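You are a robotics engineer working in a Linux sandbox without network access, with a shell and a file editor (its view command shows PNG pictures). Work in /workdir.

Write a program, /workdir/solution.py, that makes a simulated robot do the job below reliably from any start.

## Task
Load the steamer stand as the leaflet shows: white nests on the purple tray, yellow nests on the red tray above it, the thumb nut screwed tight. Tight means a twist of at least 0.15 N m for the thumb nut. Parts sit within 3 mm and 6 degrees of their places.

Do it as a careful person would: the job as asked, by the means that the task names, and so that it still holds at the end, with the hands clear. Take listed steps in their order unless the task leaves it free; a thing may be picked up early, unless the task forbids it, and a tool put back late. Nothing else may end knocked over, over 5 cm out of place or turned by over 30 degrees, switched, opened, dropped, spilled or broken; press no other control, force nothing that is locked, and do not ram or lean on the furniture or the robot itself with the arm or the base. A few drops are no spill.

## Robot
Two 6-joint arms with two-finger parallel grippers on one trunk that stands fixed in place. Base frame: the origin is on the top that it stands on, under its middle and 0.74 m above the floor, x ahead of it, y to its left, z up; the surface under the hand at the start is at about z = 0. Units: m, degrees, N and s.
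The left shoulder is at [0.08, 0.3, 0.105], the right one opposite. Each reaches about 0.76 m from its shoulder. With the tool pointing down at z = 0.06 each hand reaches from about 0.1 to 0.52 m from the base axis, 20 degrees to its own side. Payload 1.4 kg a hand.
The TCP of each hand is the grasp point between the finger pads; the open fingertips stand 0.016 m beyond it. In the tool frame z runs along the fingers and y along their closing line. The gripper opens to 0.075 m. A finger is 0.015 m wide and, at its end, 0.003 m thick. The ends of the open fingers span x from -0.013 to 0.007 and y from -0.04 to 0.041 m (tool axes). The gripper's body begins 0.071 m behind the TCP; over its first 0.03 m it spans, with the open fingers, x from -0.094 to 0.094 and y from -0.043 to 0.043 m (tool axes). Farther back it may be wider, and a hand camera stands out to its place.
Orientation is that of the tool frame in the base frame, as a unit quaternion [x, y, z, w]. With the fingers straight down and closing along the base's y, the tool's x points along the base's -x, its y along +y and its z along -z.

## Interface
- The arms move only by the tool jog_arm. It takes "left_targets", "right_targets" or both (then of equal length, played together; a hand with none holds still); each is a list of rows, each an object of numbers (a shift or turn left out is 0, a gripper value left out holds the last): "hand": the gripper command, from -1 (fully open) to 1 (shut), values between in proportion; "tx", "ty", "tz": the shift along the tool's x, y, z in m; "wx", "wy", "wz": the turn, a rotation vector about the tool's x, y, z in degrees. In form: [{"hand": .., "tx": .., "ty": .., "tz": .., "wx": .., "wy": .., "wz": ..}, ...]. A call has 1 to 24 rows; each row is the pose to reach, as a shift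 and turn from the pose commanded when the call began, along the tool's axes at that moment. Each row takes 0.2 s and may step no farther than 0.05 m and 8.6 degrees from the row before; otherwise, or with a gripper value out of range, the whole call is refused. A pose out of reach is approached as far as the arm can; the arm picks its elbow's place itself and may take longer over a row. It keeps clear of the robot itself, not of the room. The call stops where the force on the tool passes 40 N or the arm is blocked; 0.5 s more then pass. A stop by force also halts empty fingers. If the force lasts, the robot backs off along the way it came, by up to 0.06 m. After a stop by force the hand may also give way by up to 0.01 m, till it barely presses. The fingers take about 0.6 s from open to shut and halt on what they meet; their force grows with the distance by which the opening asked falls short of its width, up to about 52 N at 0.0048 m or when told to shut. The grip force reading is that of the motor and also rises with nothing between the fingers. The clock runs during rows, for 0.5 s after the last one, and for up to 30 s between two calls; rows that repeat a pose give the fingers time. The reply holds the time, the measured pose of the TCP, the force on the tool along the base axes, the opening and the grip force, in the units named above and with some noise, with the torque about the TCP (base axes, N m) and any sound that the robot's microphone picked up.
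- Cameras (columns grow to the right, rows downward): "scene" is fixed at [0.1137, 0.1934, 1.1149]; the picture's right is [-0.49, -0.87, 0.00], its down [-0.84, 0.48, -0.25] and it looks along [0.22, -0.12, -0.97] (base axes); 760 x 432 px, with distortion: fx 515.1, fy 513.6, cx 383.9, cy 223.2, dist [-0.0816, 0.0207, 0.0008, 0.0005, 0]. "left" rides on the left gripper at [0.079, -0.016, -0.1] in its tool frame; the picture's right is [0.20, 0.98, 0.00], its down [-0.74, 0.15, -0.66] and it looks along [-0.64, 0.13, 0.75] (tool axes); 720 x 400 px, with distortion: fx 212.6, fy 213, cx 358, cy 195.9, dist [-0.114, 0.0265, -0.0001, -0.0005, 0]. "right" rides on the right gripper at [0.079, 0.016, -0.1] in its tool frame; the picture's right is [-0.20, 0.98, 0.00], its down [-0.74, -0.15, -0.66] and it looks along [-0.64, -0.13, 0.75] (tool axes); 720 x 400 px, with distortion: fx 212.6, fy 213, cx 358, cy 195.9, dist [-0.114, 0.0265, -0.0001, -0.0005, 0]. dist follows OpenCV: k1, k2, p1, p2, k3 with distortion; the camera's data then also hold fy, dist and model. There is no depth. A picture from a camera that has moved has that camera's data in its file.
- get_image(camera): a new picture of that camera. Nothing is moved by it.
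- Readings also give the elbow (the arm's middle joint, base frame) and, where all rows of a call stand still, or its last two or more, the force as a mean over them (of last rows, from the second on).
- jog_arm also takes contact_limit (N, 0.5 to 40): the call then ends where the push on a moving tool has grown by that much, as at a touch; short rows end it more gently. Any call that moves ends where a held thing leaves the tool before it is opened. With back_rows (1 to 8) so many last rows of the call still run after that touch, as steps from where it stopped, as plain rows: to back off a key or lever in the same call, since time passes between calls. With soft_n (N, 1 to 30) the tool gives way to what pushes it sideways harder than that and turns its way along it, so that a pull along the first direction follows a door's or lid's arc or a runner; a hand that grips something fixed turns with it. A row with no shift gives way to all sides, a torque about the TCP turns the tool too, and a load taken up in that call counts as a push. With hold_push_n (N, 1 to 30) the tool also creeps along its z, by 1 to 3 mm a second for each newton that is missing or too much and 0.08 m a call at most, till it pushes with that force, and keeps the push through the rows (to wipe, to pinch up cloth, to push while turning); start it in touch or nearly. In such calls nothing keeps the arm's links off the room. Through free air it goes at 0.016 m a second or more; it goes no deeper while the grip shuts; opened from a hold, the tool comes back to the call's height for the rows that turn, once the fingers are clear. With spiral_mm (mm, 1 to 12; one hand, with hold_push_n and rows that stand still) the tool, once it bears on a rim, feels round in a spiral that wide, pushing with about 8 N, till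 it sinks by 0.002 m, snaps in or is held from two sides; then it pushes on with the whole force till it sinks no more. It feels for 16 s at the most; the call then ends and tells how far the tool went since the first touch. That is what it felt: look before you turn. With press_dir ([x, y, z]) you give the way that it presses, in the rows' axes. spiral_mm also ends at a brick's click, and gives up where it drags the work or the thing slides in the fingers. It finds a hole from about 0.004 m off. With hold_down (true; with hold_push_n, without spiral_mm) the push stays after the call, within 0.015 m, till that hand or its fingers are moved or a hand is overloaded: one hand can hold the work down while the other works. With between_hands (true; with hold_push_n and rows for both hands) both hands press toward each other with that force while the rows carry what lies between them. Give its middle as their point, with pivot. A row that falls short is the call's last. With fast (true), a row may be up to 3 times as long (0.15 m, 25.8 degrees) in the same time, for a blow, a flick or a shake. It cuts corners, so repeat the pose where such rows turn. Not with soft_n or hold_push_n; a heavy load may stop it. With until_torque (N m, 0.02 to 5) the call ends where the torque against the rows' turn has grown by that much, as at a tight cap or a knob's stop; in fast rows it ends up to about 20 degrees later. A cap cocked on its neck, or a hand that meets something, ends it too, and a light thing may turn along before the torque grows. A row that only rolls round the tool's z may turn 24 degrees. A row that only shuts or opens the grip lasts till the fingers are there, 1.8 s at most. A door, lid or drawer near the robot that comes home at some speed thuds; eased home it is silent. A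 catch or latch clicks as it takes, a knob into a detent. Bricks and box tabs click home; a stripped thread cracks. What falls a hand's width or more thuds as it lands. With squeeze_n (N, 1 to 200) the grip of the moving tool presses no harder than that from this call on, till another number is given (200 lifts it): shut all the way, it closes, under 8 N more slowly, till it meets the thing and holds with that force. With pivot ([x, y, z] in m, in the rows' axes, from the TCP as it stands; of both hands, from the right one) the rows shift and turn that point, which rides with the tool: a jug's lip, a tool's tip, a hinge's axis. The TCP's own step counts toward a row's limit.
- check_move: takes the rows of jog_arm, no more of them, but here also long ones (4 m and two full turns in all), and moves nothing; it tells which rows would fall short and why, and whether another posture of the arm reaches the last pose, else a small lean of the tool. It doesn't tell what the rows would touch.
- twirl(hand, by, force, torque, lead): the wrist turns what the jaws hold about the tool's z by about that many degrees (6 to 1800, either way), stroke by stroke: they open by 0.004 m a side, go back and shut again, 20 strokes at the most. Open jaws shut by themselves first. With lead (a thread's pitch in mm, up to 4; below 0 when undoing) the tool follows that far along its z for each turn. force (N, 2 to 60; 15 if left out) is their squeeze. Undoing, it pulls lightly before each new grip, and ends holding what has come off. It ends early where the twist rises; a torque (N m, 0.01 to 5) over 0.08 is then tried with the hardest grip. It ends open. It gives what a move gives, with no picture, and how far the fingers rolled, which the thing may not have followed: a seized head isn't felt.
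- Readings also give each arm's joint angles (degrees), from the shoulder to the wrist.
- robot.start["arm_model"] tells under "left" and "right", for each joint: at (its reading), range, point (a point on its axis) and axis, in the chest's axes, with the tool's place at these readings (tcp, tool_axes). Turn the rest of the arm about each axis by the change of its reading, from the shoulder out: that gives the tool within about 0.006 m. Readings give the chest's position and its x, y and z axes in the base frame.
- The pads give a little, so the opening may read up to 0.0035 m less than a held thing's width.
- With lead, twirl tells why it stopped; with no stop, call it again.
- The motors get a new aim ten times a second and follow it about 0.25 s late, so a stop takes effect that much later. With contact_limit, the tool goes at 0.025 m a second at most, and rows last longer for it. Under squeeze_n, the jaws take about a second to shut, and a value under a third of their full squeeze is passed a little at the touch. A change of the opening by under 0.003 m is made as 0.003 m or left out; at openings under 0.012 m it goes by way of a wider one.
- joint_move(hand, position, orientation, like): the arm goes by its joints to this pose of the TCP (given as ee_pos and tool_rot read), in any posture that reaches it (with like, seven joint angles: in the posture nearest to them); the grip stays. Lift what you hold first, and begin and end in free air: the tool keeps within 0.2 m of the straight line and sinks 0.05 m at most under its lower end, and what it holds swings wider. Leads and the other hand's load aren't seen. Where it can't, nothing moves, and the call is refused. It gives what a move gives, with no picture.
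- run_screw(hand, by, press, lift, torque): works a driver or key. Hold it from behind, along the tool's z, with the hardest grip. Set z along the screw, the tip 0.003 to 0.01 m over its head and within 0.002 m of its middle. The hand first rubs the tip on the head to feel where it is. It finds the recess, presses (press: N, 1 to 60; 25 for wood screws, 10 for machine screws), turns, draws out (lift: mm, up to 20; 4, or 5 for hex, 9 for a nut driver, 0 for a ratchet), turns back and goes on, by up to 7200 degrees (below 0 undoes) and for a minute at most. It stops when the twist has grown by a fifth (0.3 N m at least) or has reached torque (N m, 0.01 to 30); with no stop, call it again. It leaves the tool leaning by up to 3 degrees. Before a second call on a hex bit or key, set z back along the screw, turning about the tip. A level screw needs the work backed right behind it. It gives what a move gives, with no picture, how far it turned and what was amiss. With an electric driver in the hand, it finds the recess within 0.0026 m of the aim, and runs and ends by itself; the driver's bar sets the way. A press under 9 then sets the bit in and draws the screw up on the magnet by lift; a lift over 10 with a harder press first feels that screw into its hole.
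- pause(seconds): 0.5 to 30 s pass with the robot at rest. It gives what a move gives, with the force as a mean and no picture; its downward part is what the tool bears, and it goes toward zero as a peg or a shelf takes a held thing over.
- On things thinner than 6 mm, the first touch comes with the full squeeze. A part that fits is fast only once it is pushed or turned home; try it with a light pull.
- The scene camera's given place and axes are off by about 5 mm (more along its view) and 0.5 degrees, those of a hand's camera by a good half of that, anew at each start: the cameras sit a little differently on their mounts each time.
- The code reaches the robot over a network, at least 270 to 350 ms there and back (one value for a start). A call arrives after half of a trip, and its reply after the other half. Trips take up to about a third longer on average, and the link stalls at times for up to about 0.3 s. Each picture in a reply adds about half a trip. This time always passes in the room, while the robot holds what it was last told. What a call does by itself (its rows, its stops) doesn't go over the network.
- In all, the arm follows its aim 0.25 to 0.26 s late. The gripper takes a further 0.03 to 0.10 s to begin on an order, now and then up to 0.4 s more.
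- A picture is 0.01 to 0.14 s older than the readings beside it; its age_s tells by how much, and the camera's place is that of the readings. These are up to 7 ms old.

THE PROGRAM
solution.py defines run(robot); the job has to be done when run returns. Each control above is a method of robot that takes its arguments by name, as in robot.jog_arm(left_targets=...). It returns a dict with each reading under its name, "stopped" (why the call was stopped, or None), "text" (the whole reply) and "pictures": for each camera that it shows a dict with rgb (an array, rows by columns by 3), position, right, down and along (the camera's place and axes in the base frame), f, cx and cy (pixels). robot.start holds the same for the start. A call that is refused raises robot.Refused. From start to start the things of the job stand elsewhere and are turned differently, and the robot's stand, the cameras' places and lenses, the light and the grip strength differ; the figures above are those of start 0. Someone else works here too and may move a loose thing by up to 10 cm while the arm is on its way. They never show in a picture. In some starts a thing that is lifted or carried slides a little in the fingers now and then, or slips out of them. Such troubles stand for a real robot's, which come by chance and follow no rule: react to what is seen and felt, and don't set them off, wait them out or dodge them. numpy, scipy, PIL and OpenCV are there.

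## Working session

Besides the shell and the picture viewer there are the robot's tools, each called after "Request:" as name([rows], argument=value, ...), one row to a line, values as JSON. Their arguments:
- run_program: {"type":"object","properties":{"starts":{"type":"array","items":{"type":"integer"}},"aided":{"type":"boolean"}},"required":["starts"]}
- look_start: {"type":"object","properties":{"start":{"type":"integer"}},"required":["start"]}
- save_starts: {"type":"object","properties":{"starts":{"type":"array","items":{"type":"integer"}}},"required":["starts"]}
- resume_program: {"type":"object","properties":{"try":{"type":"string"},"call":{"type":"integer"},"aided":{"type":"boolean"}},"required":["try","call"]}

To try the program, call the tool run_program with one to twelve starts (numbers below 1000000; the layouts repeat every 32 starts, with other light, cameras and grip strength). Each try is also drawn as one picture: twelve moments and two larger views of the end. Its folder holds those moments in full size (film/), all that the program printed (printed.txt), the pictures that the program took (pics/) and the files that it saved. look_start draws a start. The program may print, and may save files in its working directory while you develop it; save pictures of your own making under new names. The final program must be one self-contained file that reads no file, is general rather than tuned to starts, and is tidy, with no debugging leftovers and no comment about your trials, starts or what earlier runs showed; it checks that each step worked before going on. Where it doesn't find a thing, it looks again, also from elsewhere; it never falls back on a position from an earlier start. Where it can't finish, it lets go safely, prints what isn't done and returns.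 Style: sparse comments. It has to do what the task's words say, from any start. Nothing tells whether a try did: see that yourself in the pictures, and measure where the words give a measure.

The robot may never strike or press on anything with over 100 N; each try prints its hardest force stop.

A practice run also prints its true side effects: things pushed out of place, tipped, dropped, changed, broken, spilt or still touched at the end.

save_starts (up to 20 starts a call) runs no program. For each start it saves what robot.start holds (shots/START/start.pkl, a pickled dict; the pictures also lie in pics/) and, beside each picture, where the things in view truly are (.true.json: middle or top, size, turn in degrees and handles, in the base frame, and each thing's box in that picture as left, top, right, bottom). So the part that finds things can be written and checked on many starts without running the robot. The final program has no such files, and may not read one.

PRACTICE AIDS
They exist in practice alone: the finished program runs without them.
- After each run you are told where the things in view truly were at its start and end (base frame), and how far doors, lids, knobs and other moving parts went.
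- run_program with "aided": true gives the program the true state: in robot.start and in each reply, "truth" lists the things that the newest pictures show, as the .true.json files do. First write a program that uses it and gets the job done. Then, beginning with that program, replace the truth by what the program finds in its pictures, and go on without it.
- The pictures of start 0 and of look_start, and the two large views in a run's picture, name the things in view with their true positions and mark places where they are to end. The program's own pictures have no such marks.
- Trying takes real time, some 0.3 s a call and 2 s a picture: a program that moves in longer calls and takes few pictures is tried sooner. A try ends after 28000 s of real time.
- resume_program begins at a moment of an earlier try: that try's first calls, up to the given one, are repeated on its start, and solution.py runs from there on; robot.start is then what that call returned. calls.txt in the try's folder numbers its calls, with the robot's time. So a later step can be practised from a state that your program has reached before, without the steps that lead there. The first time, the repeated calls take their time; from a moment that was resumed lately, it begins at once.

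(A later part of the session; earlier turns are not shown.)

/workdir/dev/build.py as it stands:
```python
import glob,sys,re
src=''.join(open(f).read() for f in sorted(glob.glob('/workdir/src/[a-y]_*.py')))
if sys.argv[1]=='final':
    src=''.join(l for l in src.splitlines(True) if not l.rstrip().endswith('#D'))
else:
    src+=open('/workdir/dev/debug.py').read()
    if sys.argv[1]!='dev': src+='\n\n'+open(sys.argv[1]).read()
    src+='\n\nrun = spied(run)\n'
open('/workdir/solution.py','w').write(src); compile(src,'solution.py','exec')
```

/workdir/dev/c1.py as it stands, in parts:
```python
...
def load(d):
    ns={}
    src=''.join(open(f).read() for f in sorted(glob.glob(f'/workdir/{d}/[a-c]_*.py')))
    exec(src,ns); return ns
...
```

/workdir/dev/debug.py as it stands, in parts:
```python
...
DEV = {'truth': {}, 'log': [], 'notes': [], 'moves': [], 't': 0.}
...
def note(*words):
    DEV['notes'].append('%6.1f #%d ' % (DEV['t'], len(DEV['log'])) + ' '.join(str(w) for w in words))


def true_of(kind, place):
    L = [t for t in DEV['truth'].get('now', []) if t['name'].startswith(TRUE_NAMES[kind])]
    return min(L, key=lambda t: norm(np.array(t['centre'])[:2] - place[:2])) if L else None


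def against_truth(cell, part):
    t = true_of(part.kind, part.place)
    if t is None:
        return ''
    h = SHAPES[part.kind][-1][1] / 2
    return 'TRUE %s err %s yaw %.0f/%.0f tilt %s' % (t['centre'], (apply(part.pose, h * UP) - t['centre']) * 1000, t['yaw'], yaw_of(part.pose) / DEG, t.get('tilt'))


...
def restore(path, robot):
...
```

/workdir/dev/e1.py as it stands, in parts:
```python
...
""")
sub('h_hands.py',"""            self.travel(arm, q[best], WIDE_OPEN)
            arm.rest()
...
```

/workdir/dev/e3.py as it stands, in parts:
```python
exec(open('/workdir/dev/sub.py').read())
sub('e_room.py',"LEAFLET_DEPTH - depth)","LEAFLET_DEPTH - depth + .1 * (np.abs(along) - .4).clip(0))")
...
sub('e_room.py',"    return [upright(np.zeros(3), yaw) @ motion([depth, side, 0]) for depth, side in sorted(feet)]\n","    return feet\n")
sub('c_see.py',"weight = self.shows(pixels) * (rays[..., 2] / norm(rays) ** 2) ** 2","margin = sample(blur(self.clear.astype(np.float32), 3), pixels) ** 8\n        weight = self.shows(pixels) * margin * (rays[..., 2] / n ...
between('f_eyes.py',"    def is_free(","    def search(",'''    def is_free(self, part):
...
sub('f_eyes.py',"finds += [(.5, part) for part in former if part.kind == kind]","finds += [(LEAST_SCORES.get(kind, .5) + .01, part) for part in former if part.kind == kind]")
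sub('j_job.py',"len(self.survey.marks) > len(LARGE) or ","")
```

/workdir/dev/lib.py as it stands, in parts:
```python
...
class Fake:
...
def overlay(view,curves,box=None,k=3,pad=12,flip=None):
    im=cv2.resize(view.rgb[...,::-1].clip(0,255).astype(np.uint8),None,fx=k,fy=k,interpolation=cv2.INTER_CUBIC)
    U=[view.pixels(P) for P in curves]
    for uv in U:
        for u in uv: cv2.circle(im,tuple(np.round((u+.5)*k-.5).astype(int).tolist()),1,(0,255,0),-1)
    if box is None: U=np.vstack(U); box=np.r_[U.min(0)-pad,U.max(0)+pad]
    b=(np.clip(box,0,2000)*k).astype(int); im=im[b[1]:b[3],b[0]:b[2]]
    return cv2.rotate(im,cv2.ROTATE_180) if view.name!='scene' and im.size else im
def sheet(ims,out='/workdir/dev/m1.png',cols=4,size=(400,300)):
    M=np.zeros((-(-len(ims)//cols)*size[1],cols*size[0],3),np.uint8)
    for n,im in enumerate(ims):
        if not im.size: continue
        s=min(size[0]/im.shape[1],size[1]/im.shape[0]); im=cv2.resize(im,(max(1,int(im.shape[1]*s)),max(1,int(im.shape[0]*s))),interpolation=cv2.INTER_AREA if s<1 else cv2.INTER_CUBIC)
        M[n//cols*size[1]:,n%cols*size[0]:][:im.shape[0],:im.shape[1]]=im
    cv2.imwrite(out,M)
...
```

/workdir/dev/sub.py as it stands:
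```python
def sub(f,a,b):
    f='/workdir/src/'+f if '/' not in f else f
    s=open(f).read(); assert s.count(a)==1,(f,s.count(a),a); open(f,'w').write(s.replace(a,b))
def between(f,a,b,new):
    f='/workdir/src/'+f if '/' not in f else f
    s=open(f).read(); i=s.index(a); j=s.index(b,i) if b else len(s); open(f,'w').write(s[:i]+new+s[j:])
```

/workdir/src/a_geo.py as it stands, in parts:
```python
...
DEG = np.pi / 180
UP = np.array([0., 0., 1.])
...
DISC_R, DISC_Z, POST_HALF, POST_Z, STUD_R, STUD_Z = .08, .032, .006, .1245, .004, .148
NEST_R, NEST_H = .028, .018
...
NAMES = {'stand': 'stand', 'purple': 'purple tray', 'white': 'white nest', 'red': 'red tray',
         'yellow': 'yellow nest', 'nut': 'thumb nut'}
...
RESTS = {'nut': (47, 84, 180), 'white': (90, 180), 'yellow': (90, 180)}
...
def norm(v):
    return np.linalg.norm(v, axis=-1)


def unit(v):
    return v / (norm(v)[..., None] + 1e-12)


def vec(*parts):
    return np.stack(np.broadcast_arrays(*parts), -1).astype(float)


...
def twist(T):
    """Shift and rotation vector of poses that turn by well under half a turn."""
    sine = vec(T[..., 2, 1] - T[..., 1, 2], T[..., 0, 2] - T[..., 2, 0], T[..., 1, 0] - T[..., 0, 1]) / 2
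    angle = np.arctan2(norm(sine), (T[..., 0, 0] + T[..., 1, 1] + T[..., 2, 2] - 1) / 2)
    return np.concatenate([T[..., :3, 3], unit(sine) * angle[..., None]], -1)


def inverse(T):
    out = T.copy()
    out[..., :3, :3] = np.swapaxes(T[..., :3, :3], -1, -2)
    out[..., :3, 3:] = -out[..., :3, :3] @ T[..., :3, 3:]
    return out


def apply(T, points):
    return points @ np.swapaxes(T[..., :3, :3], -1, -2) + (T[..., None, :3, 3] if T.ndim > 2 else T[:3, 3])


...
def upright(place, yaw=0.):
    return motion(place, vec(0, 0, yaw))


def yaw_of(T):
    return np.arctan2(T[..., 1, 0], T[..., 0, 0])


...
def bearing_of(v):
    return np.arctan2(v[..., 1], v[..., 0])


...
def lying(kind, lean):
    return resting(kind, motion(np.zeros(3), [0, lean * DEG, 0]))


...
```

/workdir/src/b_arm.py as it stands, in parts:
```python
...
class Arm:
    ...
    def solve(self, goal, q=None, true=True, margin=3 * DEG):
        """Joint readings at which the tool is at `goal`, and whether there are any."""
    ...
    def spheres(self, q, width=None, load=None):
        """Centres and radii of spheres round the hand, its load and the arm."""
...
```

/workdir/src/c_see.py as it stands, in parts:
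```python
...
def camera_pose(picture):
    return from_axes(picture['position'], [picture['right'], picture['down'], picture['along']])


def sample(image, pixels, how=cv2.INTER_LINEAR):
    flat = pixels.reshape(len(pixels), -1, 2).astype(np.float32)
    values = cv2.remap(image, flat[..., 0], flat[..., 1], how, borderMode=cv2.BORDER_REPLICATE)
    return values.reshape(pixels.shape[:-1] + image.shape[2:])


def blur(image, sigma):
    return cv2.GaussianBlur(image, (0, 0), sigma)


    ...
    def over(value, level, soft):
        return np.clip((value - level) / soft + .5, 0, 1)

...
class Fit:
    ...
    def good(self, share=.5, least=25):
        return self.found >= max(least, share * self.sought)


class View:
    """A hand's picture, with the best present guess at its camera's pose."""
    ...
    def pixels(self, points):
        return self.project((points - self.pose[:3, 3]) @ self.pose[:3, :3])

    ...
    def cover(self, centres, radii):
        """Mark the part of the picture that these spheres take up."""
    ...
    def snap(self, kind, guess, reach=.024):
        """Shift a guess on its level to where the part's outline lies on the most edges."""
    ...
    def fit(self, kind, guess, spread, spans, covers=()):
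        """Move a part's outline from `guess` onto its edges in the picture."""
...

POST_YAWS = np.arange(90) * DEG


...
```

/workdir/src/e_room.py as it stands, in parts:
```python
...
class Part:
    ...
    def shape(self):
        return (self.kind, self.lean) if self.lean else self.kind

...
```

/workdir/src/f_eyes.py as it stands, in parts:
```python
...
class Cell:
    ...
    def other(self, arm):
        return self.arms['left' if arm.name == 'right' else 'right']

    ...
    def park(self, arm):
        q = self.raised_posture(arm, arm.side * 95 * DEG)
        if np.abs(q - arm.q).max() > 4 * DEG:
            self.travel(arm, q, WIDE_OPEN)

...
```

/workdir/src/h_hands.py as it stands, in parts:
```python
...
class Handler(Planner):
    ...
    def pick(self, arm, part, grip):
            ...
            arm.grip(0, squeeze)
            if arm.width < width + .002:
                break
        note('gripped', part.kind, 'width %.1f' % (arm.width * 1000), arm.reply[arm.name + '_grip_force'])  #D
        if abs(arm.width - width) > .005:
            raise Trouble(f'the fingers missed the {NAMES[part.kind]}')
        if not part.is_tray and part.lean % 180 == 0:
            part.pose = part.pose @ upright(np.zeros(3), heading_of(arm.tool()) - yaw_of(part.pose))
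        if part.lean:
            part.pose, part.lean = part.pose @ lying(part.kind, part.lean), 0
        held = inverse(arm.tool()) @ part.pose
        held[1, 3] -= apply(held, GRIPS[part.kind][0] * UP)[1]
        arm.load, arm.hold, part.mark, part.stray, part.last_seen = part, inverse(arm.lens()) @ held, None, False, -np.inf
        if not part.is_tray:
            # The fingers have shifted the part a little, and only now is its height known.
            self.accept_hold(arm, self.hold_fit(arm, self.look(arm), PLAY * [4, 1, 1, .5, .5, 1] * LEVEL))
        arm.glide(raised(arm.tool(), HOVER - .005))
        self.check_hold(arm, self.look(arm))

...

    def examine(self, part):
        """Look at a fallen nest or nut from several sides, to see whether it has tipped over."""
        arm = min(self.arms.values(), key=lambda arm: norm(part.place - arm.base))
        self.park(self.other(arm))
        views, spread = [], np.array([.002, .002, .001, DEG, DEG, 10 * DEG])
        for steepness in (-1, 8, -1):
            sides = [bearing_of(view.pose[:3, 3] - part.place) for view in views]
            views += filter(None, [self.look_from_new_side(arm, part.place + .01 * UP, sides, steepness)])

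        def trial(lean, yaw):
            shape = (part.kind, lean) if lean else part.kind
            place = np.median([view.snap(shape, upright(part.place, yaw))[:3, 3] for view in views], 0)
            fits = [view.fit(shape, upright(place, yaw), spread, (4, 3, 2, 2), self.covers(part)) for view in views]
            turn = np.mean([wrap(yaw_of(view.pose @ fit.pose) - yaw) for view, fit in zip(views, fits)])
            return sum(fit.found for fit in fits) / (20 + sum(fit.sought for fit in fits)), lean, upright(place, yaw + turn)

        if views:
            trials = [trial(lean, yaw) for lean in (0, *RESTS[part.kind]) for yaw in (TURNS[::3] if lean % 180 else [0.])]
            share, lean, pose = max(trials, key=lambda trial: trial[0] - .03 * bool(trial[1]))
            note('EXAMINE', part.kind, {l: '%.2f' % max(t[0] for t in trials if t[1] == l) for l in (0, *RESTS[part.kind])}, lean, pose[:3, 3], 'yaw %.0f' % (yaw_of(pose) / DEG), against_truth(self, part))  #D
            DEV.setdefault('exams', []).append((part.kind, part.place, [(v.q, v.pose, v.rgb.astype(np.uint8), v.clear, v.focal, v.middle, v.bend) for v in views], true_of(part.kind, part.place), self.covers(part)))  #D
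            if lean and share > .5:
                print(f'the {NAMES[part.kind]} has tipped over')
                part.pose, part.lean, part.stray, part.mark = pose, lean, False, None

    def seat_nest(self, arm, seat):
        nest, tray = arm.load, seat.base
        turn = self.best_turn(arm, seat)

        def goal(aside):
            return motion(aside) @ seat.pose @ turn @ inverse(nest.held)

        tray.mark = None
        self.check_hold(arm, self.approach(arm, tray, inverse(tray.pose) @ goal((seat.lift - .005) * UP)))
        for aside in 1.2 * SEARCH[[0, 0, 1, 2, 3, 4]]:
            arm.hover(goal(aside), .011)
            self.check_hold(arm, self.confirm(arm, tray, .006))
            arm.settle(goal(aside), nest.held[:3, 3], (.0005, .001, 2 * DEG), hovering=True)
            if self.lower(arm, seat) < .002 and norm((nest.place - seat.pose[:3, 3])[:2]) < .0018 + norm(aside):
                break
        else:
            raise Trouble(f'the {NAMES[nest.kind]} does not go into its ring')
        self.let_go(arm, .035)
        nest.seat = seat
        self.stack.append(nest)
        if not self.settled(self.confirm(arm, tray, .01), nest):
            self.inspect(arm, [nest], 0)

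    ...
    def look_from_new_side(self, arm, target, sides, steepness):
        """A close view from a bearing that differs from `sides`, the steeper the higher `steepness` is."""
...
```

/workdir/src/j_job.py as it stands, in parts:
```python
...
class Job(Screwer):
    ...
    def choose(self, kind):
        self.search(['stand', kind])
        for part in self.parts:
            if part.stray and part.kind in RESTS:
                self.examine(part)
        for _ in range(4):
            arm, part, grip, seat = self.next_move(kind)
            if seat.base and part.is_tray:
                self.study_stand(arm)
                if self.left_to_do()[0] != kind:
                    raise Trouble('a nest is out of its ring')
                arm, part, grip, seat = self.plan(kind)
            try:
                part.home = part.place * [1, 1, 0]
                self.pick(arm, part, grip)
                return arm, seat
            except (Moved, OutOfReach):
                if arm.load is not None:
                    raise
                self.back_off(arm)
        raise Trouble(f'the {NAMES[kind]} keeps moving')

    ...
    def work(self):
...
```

```bash
cd /workdir && grep -v "match\|travel\|settle\|measured .* \(stand\|purple\|red\)\|find \(stand\|purple\|red\)\|find.*False" runs/034_start315/notes.txt | grep -v "find.*tilt 0$" | cut -c1-200 | grep -v "measured.*tilt 0$"
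```

```text
   0.0 #0 ==== TIP nut
   0.0 #0 righting nut 0 right tilts [ 50. -30.] to lean 80 costs 1.8834209951017797 3.2499258383976444 [ 0.42 -0.44  0.02]
 340.0 #9 gripped nut width 33.2 20.6
 340.0 #10 hold nut [52] 83 [ 0.87 -1.38  0.12] [ 0.01 -0.06  0.  ]
 340.0 #10    held TRUE [0.234, -0.14, 0.012] err [ 7.63  1.34 -0.29] yaw -82/10 tilt 0 lean 0.2 pad [ 0.25  1.39 16.59]
 342.9 #12 hold nut [60] 80 [-0.    0.27  0.56] [-0.03  0.04  0.  ]
 342.9 #12    held TRUE [0.233, -0.14, 0.044] err [7.68 1.62 0.15] yaw -82/11 tilt 0 lean 0.1 pad [ 0.25  1.11 16.03]
 359.2 #16 hold nut [63] 80 [-0.01 -0.04 -0.08] [ 0.08  0.07 -0.  ]
 359.2 #16    held TRUE [0.412, -0.429, 0.059] err [ 6.82 -0.41 -2.16] yaw -21/44 tilt 80 lean 79.8 pad [ 0.23  1.17 16.11]
 364.2 #18 lowered [-1.82  2.17 -0.35] [-2.6, 0.0, -1.0]
 461.4 #64 find nut 0.60 True TRUE [0.406, -0.427, 0.016] err [ 7.  0. -4.] yaw -22/0 tilt 84
 461.4 #64 CHECKPOINT nut80 after call 64
 481.5 #73 EXAMINE nut {0: '0.41', 47: '0.62', 84: '0.89', 180: '0.36'} 84 [ 0.41 -0.43  0.  ] yaw 71 TRUE [0.406, -0.427, 0.016] err [ 7.  0. -4.] yaw -22/0 tilt 84
 481.5 #73 ==== TIP ON nut
 481.5 #73 righting nut 84 right tilts [-30.  50.] to lean 164 costs 3.2501187760715107 1.7972249517198218 [ 0.36 -0.25  0.03]
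 486.9 #75 measured right nut off 1.0 from 0.23 mark 4 TRUE [0.406, -0.427, 0.016] err [ 7.51  1.87 -4.04] yaw -22/72 tilt 84
 491.9 #77 measured right nut off 2.7 from 0.19 mark 4 TRUE [0.406, -0.427, 0.016] err [ 6.91 -1.06 -4.41] yaw -22/70 tilt 84
 494.2 #79 measured right nut off 0.3 from 0.16 mark 4 TRUE [0.406, -0.427, 0.016] err [ 6.53 -1.84 -4.45] yaw -22/70 tilt 84
 502.9 #84 gripped nut width 32.5 21.3
 502.9 #85 hold nut [22] 69 [0.36 1.02 0.03] [0.01 0.01 0.  ]
 505.4 #87 hold nut [48] 71 [-0.01  1.25  0.99] [ 0.03 -0.07 -0.  ]
 505.4 #87    held TRUE [0.408, -0.429, 0.049] err [ 6.99 -1.07  0.6 ] yaw -22/71 tilt 84 lean 83.8 pad [ 0.14 -1.24 14.75]
 514.6 #90 hold nut [49] 72 [-0.02 -0.18  0.26] [-0.01 -0.03  0.  ]
 514.6 #90    held TRUE [0.353, -0.25, 0.056] err [ 6.42 -0.59 -0.06] yaw 112/0 tilt 164 lean 164.0 pad [ 0.16 -1.06 14.5 ]
 519.8 #92 lowered [-2.41 -2.38 -0.65] [-0.6, 0.0, 1.4]
 613.9 #137 find nut 0.89 True TRUE [0.352, -0.25, 0.012] err [7. 0. 0.] yaw 111/0 tilt 180
 613.9 #137 CHECKPOINT nut165 after call 137
 635.5 #146 EXAMINE nut {0: '0.61', 47: '0.43', 84: '0.39', 180: '0.94'} 180 [ 0.36 -0.25  0.  ] yaw 0 TRUE [0.352, -0.25, 0.012] err [7. 0. 0.] yaw 111/0 tilt 180
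 635.5 #146 ==== TIP yellow
 635.5 #146 righting yellow 0 right tilts [ 50. -30.] to lean 80 costs 1.9891376368685896 3.2386498491420794 [ 0.44 -0.37  0.03]
 650.0 #154 gripped yellow width 55.0 6.5
 650.0 #155 hold yellow [39] 75 [ 0.44 -1.61  0.02] [-0.01 -0.05 -0.  ]
 650.0 #155    held TRUE [0.356, -0.175, 0.009] err [8.72 0.36 0.02] yaw 79/-20 tilt 0 lean 0.2 pad [-0.48  1.61 14.41]
 652.8 #157 hold yellow [60] 78 [ 0.01 -2.21  0.23] [ 0.09 -0.12 -0.  ]
 652.8 #157    held TRUE [0.356, -0.175, 0.045] err [ 8.   -3.73  0.17] yaw 79/-20 tilt 0 lean 0.3 pad [-0.47  3.84 14.18]
 665.6 #160 hold yellow [54] 75 [ 0.01  2.27 -0.39] [ 0.06 -0.25 -0.  ]
 665.6 #160    held TRUE [0.437, -0.382, 0.068] err [ 6.8  -1.71 -0.34] yaw -7/-75 tilt 80 lean 79.5 pad [-0.41  1.59 14.56]
 670.7 #162 lowered [-0.59  0.96  0.94] [-0.2, 1.3, 0.2]
 761.5 #206 find yellow 0.70 True TRUE [0.428, -0.384, 0.028] err [ 16.  -6. -19.] yaw -9/0 tilt 90
 761.5 #206 find nut 0.87 True TRUE [0.352, -0.25, 0.012] err [7. 0. 0.] yaw 111/0 tilt 180
 761.5 #206 CHECKPOINT yellow80 after call 206
 782.4 #215 EXAMINE yellow {0: '0.11', 90: '0.85', 180: '0.10'} 90 [ 0.44 -0.38  0.  ] yaw -97 TRUE [0.428, -0.384, 0.028] err [ 16.  -6. -19.] yaw -9/0 tilt 90
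 782.4 #215 ==== TIP ON yellow
 782.4 #215 righting yellow 90 right tilts [-25.  50.] to lean 165 costs 2.775022631076867 1.7881030405182696 [ 0.36 -0.16  0.02]
 787.7 #217 measured right yellow off 2.2 from 0.23 mark 6 TRUE [0.428, -0.384, 0.028] err [  8.55  -1.07 -19.11] yaw -9/-100 tilt 90
 792.5 #219 measured right yellow off 1.8 from 0.20 mark 6 TRUE [0.428, -0.384, 0.028] err [  7.27  -1.68 -19.02] yaw -9/-99 tilt 90
 794.9 #221 measured right yellow off 1.0 from 0.17 mark 6 TRUE [0.428, -0.384, 0.028] err [  7.46  -1.84 -19.15] yaw -9/-100 tilt 90
 797.1 #223 measured right yellow off 0.7 from 0.16 mark 6 TRUE [0.428, -0.384, 0.028] err [  8.04  -1.41 -19.34] yaw -9/-100 tilt 90
 801.7 #225 gripped yellow width 55.0 6.0
 801.7 #226 hold yellow [62] 73 [-0.8   1.89 -0.08] [ 0.08 -0.    0.  ]
 801.7 #226    held TRUE [0.429, -0.384, 0.028] err [ 8.66 -2.85  0.57] yaw -9/-111 tilt 90 lean 89.6 pad [ 1.28 -1.89  8.4 ]
 804.3 #228 hold yellow [69] 74 [ 3.99 -0.18 -0.97] [ 0.09 -0.04  0.  ]
 804.3 #228    held TRUE [0.43, -0.385, 0.062] err [ 7.51 -0.72 -3.14] yaw -9/-89 tilt 90 lean 89.6 pad [-2.7  -1.69  9.37]
 812.7 #231 hold yellow [67] 74 [-0.01  0.53 -0.19] [-0.1  -0.14 -0.  ]
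 812.7 #231    held TRUE [0.347, -0.162, 0.055] err [12.92  1.11 -0.85] yaw -97/20 tilt 165 lean 164.5 pad [-2.67 -2.24  9.56]
 818.0 #233 lowered [-3.87 -2.62  0.37] [-0.7, -0.3, 0.2]
 911.9 #278 find yellow 1.00 True TRUE [0.346, -0.163, 0.009] err [8. 1. 0.] yaw -98/0 tilt 180
 911.9 #278 find nut 0.89 True TRUE [0.352, -0.25, 0.012] err [7. 0. 0.] yaw 111/0 tilt 180
 911.9 #278 CHECKPOINT yellow165 after call 278
 936.0 #288 EXAMINE yellow {0: '0.89', 90: '0.31', 180: '0.80'} 0 [ 0.46 -0.18  0.  ] yaw -0 TRUE [0.45, -0.184, 0.009] err [ 9. -2.  0.] yaw 136/0 tilt 0
 951.4 #297 EXAMINE yellow {0: '0.89', 90: '0.20', 180: '0.90'} 0 [ 0.35 -0.16  0.  ] yaw -0 TRUE [0.346, -0.163, 0.009] err [8. 1. 0.] yaw -98/0 tilt 180
 967.5 #306 EXAMINE yellow {0: '0.93', 90: '0.28', 180: '0.82'} 0 [ 0.5  -0.29  0.  ] yaw -0 TRUE [0.492, -0.292, 0.009] err [9. 1. 0.] yaw 16/0 tilt 0
 983.9 #315 EXAMINE yellow {0: '0.93', 90: '0.33', 180: '0.83'} 0 [ 0.62 -0.38  0.  ] yaw -0 TRUE [0.614, -0.381, 0.009] err [7. 0. 0.] yaw -8/0 tilt 0
 983.9 #315 ==== TIP white
 983.9 #315 righting white 0 left tilts [ 50. -30.] to lean 80 costs 1.9960619980970935 3.2308812413496124 [0.42 0.17 0.03]
1010.3 #326 gripped white width 55.0 6.3
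1010.3 #327 hold white [40] 75 [1.25 0.68 0.1 ] [ 0.    0.15 -0.  ]
1010.3 #327    held TRUE [0.431, 0.209, 0.009] err [10.81 -0.12 -0.06] yaw 162/30 tilt 0 lean 0.3 pad [-0.69 -0.68 12.91]
1012.9 #329 hold white [47] 75 [ 0.02 -0.01  0.77] [ 0.07 -0.18 -0.  ]
1012.9 #329    held TRUE [0.431, 0.209, 0.042] err [10.34  0.87  0.59] yaw 162/30 tilt 0 lean 0.2 pad [-0.67 -0.66 12.14]
1024.8 #332 hold white [44] 75 [ 0.02  0.05 -1.17] [ 0.16 -0.18 -0.  ]
1024.8 #332    held TRUE [0.411, 0.179, 0.069] err [ 8.69 -0.01 -1.99] yaw 168/45 tilt 79 lean 79.4 pad [-0.64 -0.67 13.31]
1029.9 #334 lowered [-2.54  1.98 -0.08] [-0.3, -0.3, -0.8]
1116.3 #377 find white 0.51 True TRUE [0.405, 0.187, 0.028] err [ 18.   2. -19.] yaw 160/0 tilt 90
1116.3 #377 find white 0.51 True TRUE [0.405, 0.187, 0.028] err [-63. 305. -19.] yaw 160/0 tilt 90
1116.3 #377 find yellow 1.00 True TRUE [0.346, -0.163, 0.009] err [8. 1. 0.] yaw -98/0 tilt 180
1116.3 #377 find nut 0.90 True TRUE [0.352, -0.25, 0.012] err [7. 0. 0.] yaw 111/0 tilt 180
1116.3 #377 CHECKPOINT white80 after call 377
1145.3 #388 EXAMINE white {0: '0.17', 90: '0.35', 180: '0.19'} 90 [0.43 0.18 0.  ] yaw 61 TRUE [0.405, 0.187, 0.028] err [ 18.   2. -19.] yaw 160/0 tilt 90
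1145.3 #388 ==== TIP ON white
1145.3 #388 righting white 0 left tilts [-30.  50.] to lean 80 costs 3.243216279407875 1.9990189233917854 [0.49 0.31 0.03]
1156.3 #392 TROUBLE the white nest is not to be seen ['    ~~~~~~~~~~~~~^^^^^^^^^^^^^^^^^^^^^^^^^^^^^^^^^^^^^^^^^', '    return self.confirm(arm, part, .02)', '  File "solution.py", line 1630, in conf
1240.4 #433 find white 0.51 True TRUE [0.405, 0.187, 0.028] err [-63. 305. -19.] yaw 160/0 tilt 90
1240.4 #433 find yellow 1.00 True TRUE [0.346, -0.163, 0.009] err [8. 1. 0.] yaw -98/0 tilt 180
1240.4 #433 find nut 0.89 True TRUE [0.352, -0.25, 0.012] err [7. 0. 0.] yaw 111/0 tilt 180
```

```bash
cd /workdir && cat > dev/c4.py <<'E'
exec(open('/workdir/dev/lib.py').read())
def exams(run):
    for kind,place,vs,t,covers in pickle.load(open(f'/workdir/runs/{run}/exams.pkl','rb')):
        views=[]
        for q,pose,rgb,clear,focal,middle,bend in vs:
            v=View.__new__(View); v.q,v.pose,v.rgb,v.clear,v.focal,v.middle,v.bend=q,pose,rgb.astype(np.float32),clear,focal,middle,bend
            v.size=np.array(rgb.shape[1::-1]); v.name='hand'; views.append(v)
        yield kind,place,views,t,covers
if __name__=='__main__':
    ims=[]
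    for kind,place,views,t,covers in exams(sys.argv[1]):
        for v in views:
            u=v.pixels(place+.012*UP); ims.append(overlay(v,[(place+.012*UP)[None]],np.r_[u-55,u+55]))
    sheet(ims,cols=6,size=(250,250))
E
python dev/c4.py 034_start315
```

```text
(no output)
```

View /workdir/dev/m1.png

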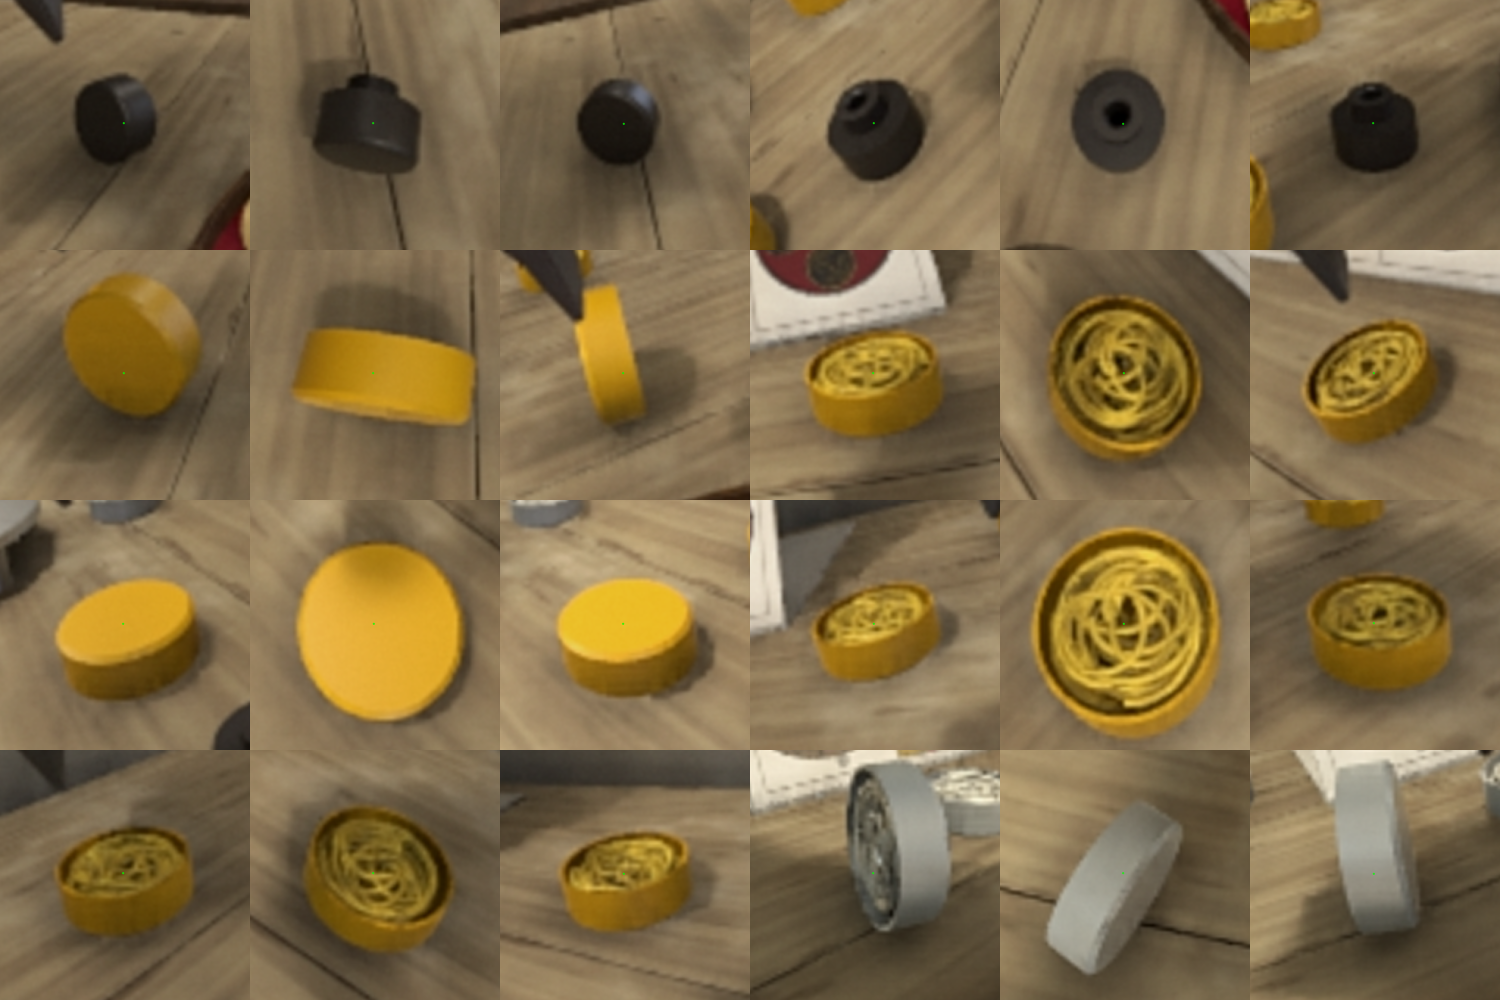

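```bash
cd /workdir && python - <<'E'
exec(open('/workdir/dev/sub.py').read())
sub('c_see.py',"""POST_YAWS = np.arange(90) * DEG
""",'''def open_side_vote(view, nest):
    """Above 0 where the end of a nest that the view shows, rough with noodles or plain, suits this pose of it."""
    up = unit(apply(inverse(nest), view.pose[:3, 3]))[2]
    across = np.linspace(-.014, .014, 15)
    face = sample(view.rgb[..., 1], view.pixels(apply(nest, vec(across[:, None], across, NEST_H * (up > 0)))))
    roughness = np.median(np.abs(face - blur(face, 2))) / (face.mean() + 10)
    note('rough', '%.2f %.4f' % (up, roughness))  #D
    return up * np.clip(np.log(roughness / .015 + 1e-3), -1, 1)


def attitude(views, kind, near, covers):
    """How a nest or the nut rests on the table near a place: the share of its outline found, its lean and its frame."""
    spread = np.array([.002, .002, .001, DEG, DEG, 10 * DEG])

    def trial(lean, yaw):
        shape = (kind, lean) if lean else kind
        pose = upright(np.median([view.snap(shape, upright(near, yaw), .03)[:3, 3] for view in views], 0), yaw)
        for spans in ((6, 4), (3, 2, 2)):
            fits = [view.fit(shape, pose, spread, spans, covers) for view in views]
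            change = np.mean([twist(inverse(pose) @ view.pose @ fit.pose) for view, fit in zip(views, fits)], 0)
            pose = pose @ upright(change[:3] * [1, 1, 0], change[5])
        share = sum(fit.found for fit in fits) / (20 + sum(fit.sought for fit in fits))
        vote = 0 if kind == 'nut' else np.mean([open_side_vote(view, pose @ lying(kind, lean)) for view in views])
        return share + .25 * vote - .05 * bool(lean), share, lean, pose

    trials = [trial(lean, yaw * DEG) for lean in (0, *RESTS[kind]) for yaw in range(0, 360, 20 if lean % 180 else 360)]
    note('ATTITUDE', kind, [(t[2], '%.2f %.2f' % t[:2], int(yaw_of(t[3]) / DEG)) for t in sorted(trials, key=lambda t: -t[0])[:6]])  #D
    return max(trials, key=lambda trial: trial[0])[1:]


POST_YAWS = np.arange(90) * DEG
''')
E
cat > dev/c5.py <<'E'
__name__='x'
exec(open('/workdir/dev/c4.py').read())
for run in sys.argv[1:]:
  for kind,place,views,t,covers in exams(run):
    t0=time.time(); DEV['notes'].clear()
    share,lean,pose=attitude(views,kind,place*[1,1,0],covers)
    print(kind,'true',t['tilt'],t['centre'],t['yaw'],'->',lean,'%.2f'%share,pose[:3,3]*1000,'%.0f'%(yaw_of(pose)/DEG),'%.1fs'%(time.time()-t0))
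    print('    ',DEV['notes'][-1][10:])
    DEV['notes'].clear()
    if kind!='nut':
        [open_side_vote(v,pose@lying(kind,lean)) for v in views]; print('    ',[n[10:] for n in DEV['notes']])
E
python dev/c5.py 033_start315 034_start315
```

```text
nut true 84 [0.406, -0.427, 0.016] -23.0 -> 84 0.85 [ 414.65 -425.99    0.  ] 71 3.8s
     ATTITUDE nut [(84, '0.80 0.85', 70), (84, '0.80 0.85', 70), (84, '0.44 0.49', 59), (0, '0.43 0.43', 0), (47, '0.42 0.47', -123), (84, '0.41 0.46', -112)]
nut true 0 [0.342, -0.252, 0.012] -108.0 -> 0 0.91 [ 350.8  -251.96    0.  ] 0 3.8s
     ATTITUDE nut [(0, '0.91 0.91', 0), (180, '0.85 0.90', 0), (47, '0.70 0.75', 105), (47, '0.69 0.74', 132), (47, '0.68 0.73', 92), (47, '0.68 0.73', 116)]
nut true 47 [0.267, -0.213, 0.014] -90.0 -> 47 0.92 [ 275.24 -212.62    0.  ] 15 4.1s
     ATTITUDE nut [(47, '0.87 0.92', 14), (47, '0.87 0.92', 14), (47, '0.87 0.92', 14), (47, '0.86 0.91', 15), (47, '0.52 0.57', -179), (47, '0.52 0.57', -174)]
nut true 0 [0.406, -0.428, 0.012] -136.0 -> 0 0.87 [ 413.96 -428.77    0.  ] 0 4.2s
     ATTITUDE nut [(0, '0.87 0.87', 0), (180, '0.82 0.87', 0), (47, '0.67 0.72', 163), (47, '0.66 0.71', 160), (47, '0.63 0.68', 148), (47, '0.59 0.64', 84)]
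nut true 84 [0.406, -0.427, 0.016] -22.0 -> 84 0.88 [ 414.01 -424.67    0.  ] 71 3.9s
     ATTITUDE nut [(84, '0.83 0.88', 70), (84, '0.83 0.88', 70), (84, '0.77 0.82', 70), (84, '0.61 0.66', -110), (84, '0.60 0.65', -111), (47, '0.58 0.63', 117)]
nut true 180 [0.352, -0.25, 0.012] 111.0 -> 180 0.94 [ 360.35 -250.63    0.  ] -0 4.4s
     ATTITUDE nut [(180, '0.89 0.94', 0), (0, '0.76 0.76', 0), (84, '0.35 0.40', -2), (47, '0.34 0.39', -179), (47, '0.34 0.39', 172), (47, '0.34 0.39', 174)]
yellow true 90 [0.428, -0.384, 0.028] -9.0 -> 90 0.92 [ 436.51 -385.9     0.  ] -99 1.2s
     ATTITUDE yellow [(90, '0.91 0.92', -99), (90, '0.90 0.91', -98), (90, '0.89 0.90', -98), (90, '0.78 0.88', 81), (90, '0.78 0.88', 81), (90, '0.78 0.88', 81)]
     ['rough -0.66 0.0076', 'rough -0.06 0.0099', 'rough 0.08 0.0293']
yellow true 0 [0.45, -0.184, 0.009] 136.0 -> 0 0.89 [ 458.37 -185.27    0.  ] -0 1.4s
     ATTITUDE yellow [(0, '1.06 0.89', 0), (180, '0.58 0.79', 0), (90, '0.35 0.24', -176), (90, '0.32 0.22', -160), (90, '0.30 0.19', -150), (90, '0.29 0.20', -172)]
     ['rough 0.52 0.0588', 'rough 0.93 0.1605', 'rough 0.64 0.1068']
yellow true 180 [0.346, -0.163, 0.009] -98.0 -> 180 0.90 [ 354.78 -163.55    0.  ] -0 1.2s
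     ATTITUDE yellow [(180, '1.01 0.90', 0), (0, '0.72 0.90', 0), (90, '0.22 0.18', 63), (90, '0.20 0.22', -104), (90, '0.20 0.20', -75), (90, '0.19 0.24', 52)]
     ['rough -0.50 0.0027', 'rough -0.98 0.0054', 'rough -0.54 0.0026']
yellow true 0 [0.492, -0.292, 0.009] 16.0 -> 0 0.93 [ 500.35 -292.14    0.  ] -0 1.5s
     ATTITUDE yellow [(0, '1.10 0.93', 0), (180, '0.61 0.82', 0), (90, '0.41 0.31', 152), (90, '0.39 0.29', 144), (90, '0.35 0.25', 169), (90, '0.32 0.23', -166)]
     ['rough 0.47 0.0595', 'rough 0.93 0.1578', 'rough 0.58 0.0797']
yellow true 0 [0.614, -0.381, 0.009] -8.0 -> 0 0.93 [ 621.69 -381.98    0.  ] -0 1.2s
     ATTITUDE yellow [(0, '1.09 0.93', 0), (180, '0.64 0.83', 0), (90, '0.48 0.35', -176), (90, '0.46 0.33', 177), (90, '0.43 0.30', 179), (90, '0.41 0.32', 144)]
     ['rough 0.55 0.0605', 'rough 0.79 0.0913', 'rough 0.51 0.0664']
white true 90 [0.405, 0.187, 0.028] 160.0 -> 90 0.73 [414.49 187.87   0.  ] 71 1.4s
     ATTITUDE white [(90, '0.71 0.73', 70), (90, '0.57 0.65', -108), (0, '0.32 0.17', 0), (90, '0.30 0.29', 88), (90, '0.28 0.22', -164), (90, '0.27 0.19', -168)]
     ['rough 0.40 0.0560', 'rough -0.17 0.0108', 'rough -0.07 0.0226']
```

```bash
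cd /workdir && python - <<'E'
exec(open('/workdir/dev/sub.py').read())
between('h_hands.py','    def examine(self, part):','    def seat_nest','''    def examine(self, part):
        """Look at a fallen nest or nut from several sides, to see whether it has tipped over."""
        arm, views = min(self.arms.values(), key=lambda arm: norm(part.place - arm.base)), []
        self.park(self.other(arm))
        for steepness in (-1, 8, -1):
            sides = [bearing_of(view.pose[:3, 3] - part.place) for view in views]
            views += filter(None, [self.look_from_new_side(arm, part.place + .01 * UP, sides, steepness)])
        if views:
            DEV.setdefault('exams', []).append((part.kind, part.place, [(v.q, v.pose, v.rgb.astype(np.uint8), v.clear, v.focal, v.middle, v.bend) for v in views], true_of(part.kind, part.place), self.covers(part)))  #D
            share, lean, pose = attitude(views, part.kind, part.place * [1, 1, 0], self.covers(part))
            if share > .6:
                part.pose, part.lean, part.stray, part.mark = pose, lean, False, None
            note('EXAMINE', part.kind, '%.2f' % share, lean, against_truth(self, part))  #D

''')
sub('c_see.py',"""    note('rough', '%.2f %.4f' % (up, roughness))  #D
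""","")
sub('j_job.py',"""            if part.lean:
                return""","""            if part.lean:
                print(f'the {NAMES[part.kind]} has tipped over; turning it upright')
                return""")
sub('j_job.py',"if part.stray and part.kind in RESTS:","if part.stray and part.kind in RESTS and part.place[2] < DISC_Z:")
E
sed -n '515,522p' runs/034_start315/calls.txt | cut -c1-150; wc -l runs/034_start315/calls.txt; cat dev/replay.py
cat > dev/c6.py <<'E'
exec(open('/workdir/dev/lib.py').read())
# roughness of upright nests in close views
for d in sorted(glob.glob('/workdir/runs/03[01]_*')):
    st,L=pickle.load(open(d+'/log.pkl','rb'))
    job=restore(d+'/state_00.pkl',Fake(st)); out={'white':[],'yellow':[]}
    for name,k,r in L[140:460]:
        if name!='get_image': continue
        arm=job.arms[k['camera']]; p=dict(r['pictures'][arm.name]); 
        T=[t for t in r.get('truth',[]) if 'nest' in t['name'] and t['centre'][2]<.011 and norm(np.array(t['centre'])-p['position'])<.25]
        if not T: continue
        p['rgb']=cv2.imdecode(p['rgb'],1)
        arm.q=arm.solve(camera_pose(p)@inverse(arm.mount),None,False,-DEG)[0] if False else arm.solve(camera_pose(p)@inverse(arm.mount),None,False,-DEG)[0]
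        v=View(arm,p); c,rr=arm.spheres(arm.q,.075); v.cover(c,rr)
        for t in T:
            kind=t['name'].split()[0]
            g=v.snap(kind,upright(np.array(t['centre'])*[1,1,0]))
            f=v.fit(kind,g,np.array([.004,.004,.001,.01,.01,.001]),(4,3,2,2))
            if f.good(.7,60):
                P=v.pose@f.pose; up=unit(apply(inverse(P),v.pose[:3,3]))[2]
                if up>.35: out[kind].append(open_side_vote(v,P)/up)
    print(d[-12:],{k:(len(x),np.round(np.sort(x)[:3],2).tolist()) for k,x in out.items()})
E
python dev/c6.py
```

```text
515 1111.5 s jog_arm
516 1111.8 s get_image
517 1115.3 s jog_arm
518 1116.3 s jog_arm
519 1116.6 s get_image
520 1125.0 s jog_arm
521 1129.5 s jog_arm
522 1133.9 s jog_arm
575 runs/034_start315/calls.txt
# replay(run, upto) -> (namespace, job): runs the run's own solution.py on its logged replies
import pickle, cv2, numpy as np, sys
class Done(BaseException): pass
class Replay:
    class Refused(Exception): pass
    def __init__(s, run, upto):
        s.start, s.log = pickle.load(open(f'/workdir/runs/{run}/log.pkl', 'rb')); s.n, s.upto = 0, min(upto, len(s.log))
    def __getattr__(s, name):
        if name.startswith('__'): raise AttributeError(name)
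        def call(**k):
            if s.n >= s.upto: raise Done()
            n, kk, r = s.log[s.n]
            if n != name:
                if name == 'joint_move': raise s.Refused('replayed')
                print('diverged at', s.n, name, n); raise Done()
            s.n += 1
            r = dict(r)
            if r.get('pictures'): r['pictures'] = {c: {**p, 'rgb': cv2.imdecode(p['rgb'], 1)} for c, p in r['pictures'].items()}
            return r
        return call
def replay(run, upto, current=False):
    ns = {'__name__': 'sol'}
    exec(compile(open('/workdir/solution.py' if current else f'/workdir/runs/{run}/solution.py').read(), 'sol', 'exec'), ns)
    ns['checkpoint'] = lambda *a: None
    job = ns['Job'](ns['Spy'](Replay(run, upto)))
    try: job.work()
    except Done: pass
    return ns, job
def chartpic(ns, job, view):
    MX, MY = ns['MAP_X'], ns['MAP_Y']
    rgb, valid = view.plan(MX, MY, 0); im = rgb.clip(0, 255).astype(np.uint8)[..., ::-1].copy(); im[~valid] //= 3
    cells = ns['vec'](MX[:, None], MY, 0)
    im = cv2.resize(im, None, fx=2, fy=2)
    for m, c in ((job.room.clutter < 0, (255, 0, 0)), (job.room.leaflet_gap(cells) < 0, (0, 0, 255))):
        cs, _ = cv2.findContours(cv2.resize(m.astype(np.uint8), None, fx=2, fy=2), cv2.RETR_LIST, cv2.CHAIN_APPROX_NONE); cv2.drawContours(im, cs, -1, c, 1)
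    for p in job.parts:
        cv2.circle(im, (int((p.place[1] - MY[0]) * 400), int((p.place[0] - MX[0]) * 400)), int(p.radius * 400), (0, 255, 0), 1)
    return cv2.rotate(im, cv2.ROTATE_180)
030_start226 {'white': (18, [1.0, 1.0, 1.0]), 'yellow': (35, [1.0, 1.0, 1.0])}
030_start245 {'white': (30, [1.0, 1.0, 1.0]), 'yellow': (37, [1.0, 1.0, 1.0])}
030_start258 {'white': (22, [1.0, 1.0, 1.0]), 'yellow': (11, [1.0, 1.0, 1.0])}
030_start260 {'white': (29, [0.85, 1.0, 1.0]), 'yellow': (26, [1.0, 1.0, 1.0])}
030_start263 {'white': (39, [0.85, 1.0, 1.0]), 'yellow': (18, [1.0, 1.0, 1.0])}
030_start266 {'white': (27, [1.0, 1.0, 1.0]), 'yellow': (7, [1.0, 1.0, 1.0])}
030_start269 {'white': (28, [1.0, 1.0, 1.0]), 'yellow': (34, [1.0, 1.0, 1.0])}
030_start272 {'white': (26, [1.0, 1.0, 1.0]), 'yellow': (25, [1.0, 1.0, 1.0])}
030_start275 {'white': (22, [1.0, 1.0, 1.0]), 'yellow': (34, [1.0, 1.0, 1.0])}
030_start277 {'white': (27, [1.0, 1.0, 1.0]), 'yellow': (34, [1.0, 1.0, 1.0])}
030_start281 {'white': (25, [1.0, 1.0, 1.0]), 'yellow': (16, [1.0, 1.0, 1.0])}
030_start287 {'white': (30, [1.0, 1.0, 1.0]), 'yellow': (7, [1.0, 1.0, 1.0])}
031_start288 {'white': (19, [1.0, 1.0, 1.0]), 'yellow': (39, [1.0, 1.0, 1.0])}
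031_start290 {'white': (22, [1.0, 1.0, 1.0]), 'yellow': (33, [1.0, 1.0, 1.0])}
031_start291 {'white': (38, [1.0, 1.0, 1.0]), 'yellow': (15, [1.0, 1.0, 1.0])}
031_start293 {'white': (38, [1.0, 1.0, 1.0]), 'yellow': (35, [1.0, 1.0, 1.0])}
031_start299 {'white': (29, [1.0, 1.0, 1.0]), 'yellow': (29, [1.0, 1.0, 1.0])}
031_start302 {'white': (27, [1.0, 1.0, 1.0]), 'yellow': (32, [1.0, 1.0, 1.0])}
031_start307 {'white': (35, [1.0, 1.0, 1.0]), 'yellow': (27, [1.0, 1.0, 1.0])}
031_start309 {'white': (31, [1.0, 1.0, 1.0]), 'yellow': (39, [1.0, 1.0, 1.0])}
031_start313 {'white': (21, [1.0, 1.0, 1.0]), 'yellow': (47, [1.0, 1.0, 1.0])}
031_start315 {'white': (18, [1.0, 1.0, 1.0]), 'yellow': (30, [1.0, 1.0, 1.0])}
031_start317 {'white': (34, [1.0, 1.0, 1.0]), 'yellow': (8, [1.0, 1.0, 1.0])}
031_start341 {'white': (30, [1.0, 1.0, 1.0]), 'yellow': (37, [1.0, 1.0, 1.0])}
```

```bash
cd /workdir && cat > dev/x14.py <<'E'
def run(robot):
    job = restore('/workdir/runs/034_start315/state_white80.pkl', robot)
    for part in job.parts:
        if part.kind == 'nut' or part.kind == 'yellow' and norm(part.place[:2] - [.35, -.163]) < .03:
            part.stray = True
    job.work()
    print('checked', job.checked)
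E
python dev/build.py dev/x14.py
```

```text
(no output)
```

Request:
resume_program(try="034_start315", call=519, aided=true)

```text
start 315: the program ran to its end; ended at 2525 s after 677 calls; force stops 0; side effects: none; picture: runs/035_start315/film.png
truly, at the start (base frame, m): steamer stand middle [0.268, 0.004, 0.074], turned -100.0 degrees; purple lined steaming tray middle [0.25, 0.238, 0.025], turned -71.0 degrees; white noodle nest middle [0.41, 0.001, 0.009], turned 83.0 degrees; white noodle nest middle [0.442, 0.096, 0.009], turned 136.0 degrees; white noodle nest middle [0.431, 0.208, 0.009], turned 162.0 degrees; white noodle nest middle [0.563, 0.257, 0.009], turned 157.0 degrees; red lined steaming tray middle [0.258, -0.37, 0.025], turned 158.0 degrees; yellow noodle nest middle [0.357, -0.172, 0.009], turned 79.0 degrees; yellow noodle nest middle [0.45, -0.184, 0.009], turned 136.0 degrees; yellow noodle nest middle [0.492, -0.292, 0.009], turned 16.0 degrees; yellow noodle nest middle [0.614, -0.381, 0.009], turned -8.0 degrees; thumb nut middle [0.234, -0.139, 0.012], turned -82.0 degrees; plunger cap middle [0.325, 0.41, 0.011], turned 90.0 degrees; plunger peg middle [0.325, 0.485, 0.053], turned 90.0 degrees; stiff dough ball middle [0.215, 0.445, 0.023], turned 90.0 degrees; pale plunger bar middle [0.435, 0.54, 0.008], turned -91.0 degrees
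truly, at the end (base frame, m): steamer stand middle [0.268, 0.004, 0.074], turned -100.0 degrees; purple lined steaming tray middle [0.268, 0.004, 0.057], turned -99.0 degrees; white noodle nest middle [0.261, -0.054, 0.047], turned 34.0 degrees; white noodle nest middle [0.277, 0.062, 0.047], turned -68.0 degrees; white noodle nest middle [0.326, -0.006, 0.047], turned 108.0 degrees; white noodle nest middle [0.212, 0.012, 0.047], turned -161.0 degrees; red lined steaming tray middle [0.268, 0.004, 0.107], turned -99.0 degrees; yellow noodle nest middle [0.325, -0.005, 0.097], turned 118.0 degrees; yellow noodle nest middle [0.277, 0.061, 0.097], turned -170.0 degrees; yellow noodle nest middle [0.258, -0.054, 0.097], turned 153.0 degrees; thumb nut middle [0.268, 0.004, 0.144], turned 56.0 degrees; stiff dough ball middle [0.215, 0.565, 0.023], turned 90.0 degrees; stiff dough ball middle [0.215, 0.505, 0.023], turned 90.0 degrees; plunger peg middle [0.325, 0.485, 0.053], turned 90.0 degrees; knurled collar middle [0.325, 0.575, 0.007], turned 90.0 degrees; plunger cap middle [0.325, 0.41, 0.011], turned 90.0 degrees
the white nest has tipped over; turning it upright
the yellow nest has tipped over; turning it upright
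the yellow nest has tipped over; turning it upright
the thumb nut has tipped over; turning it upright
the thumb nut has tipped over; turning it upright
checked True
```

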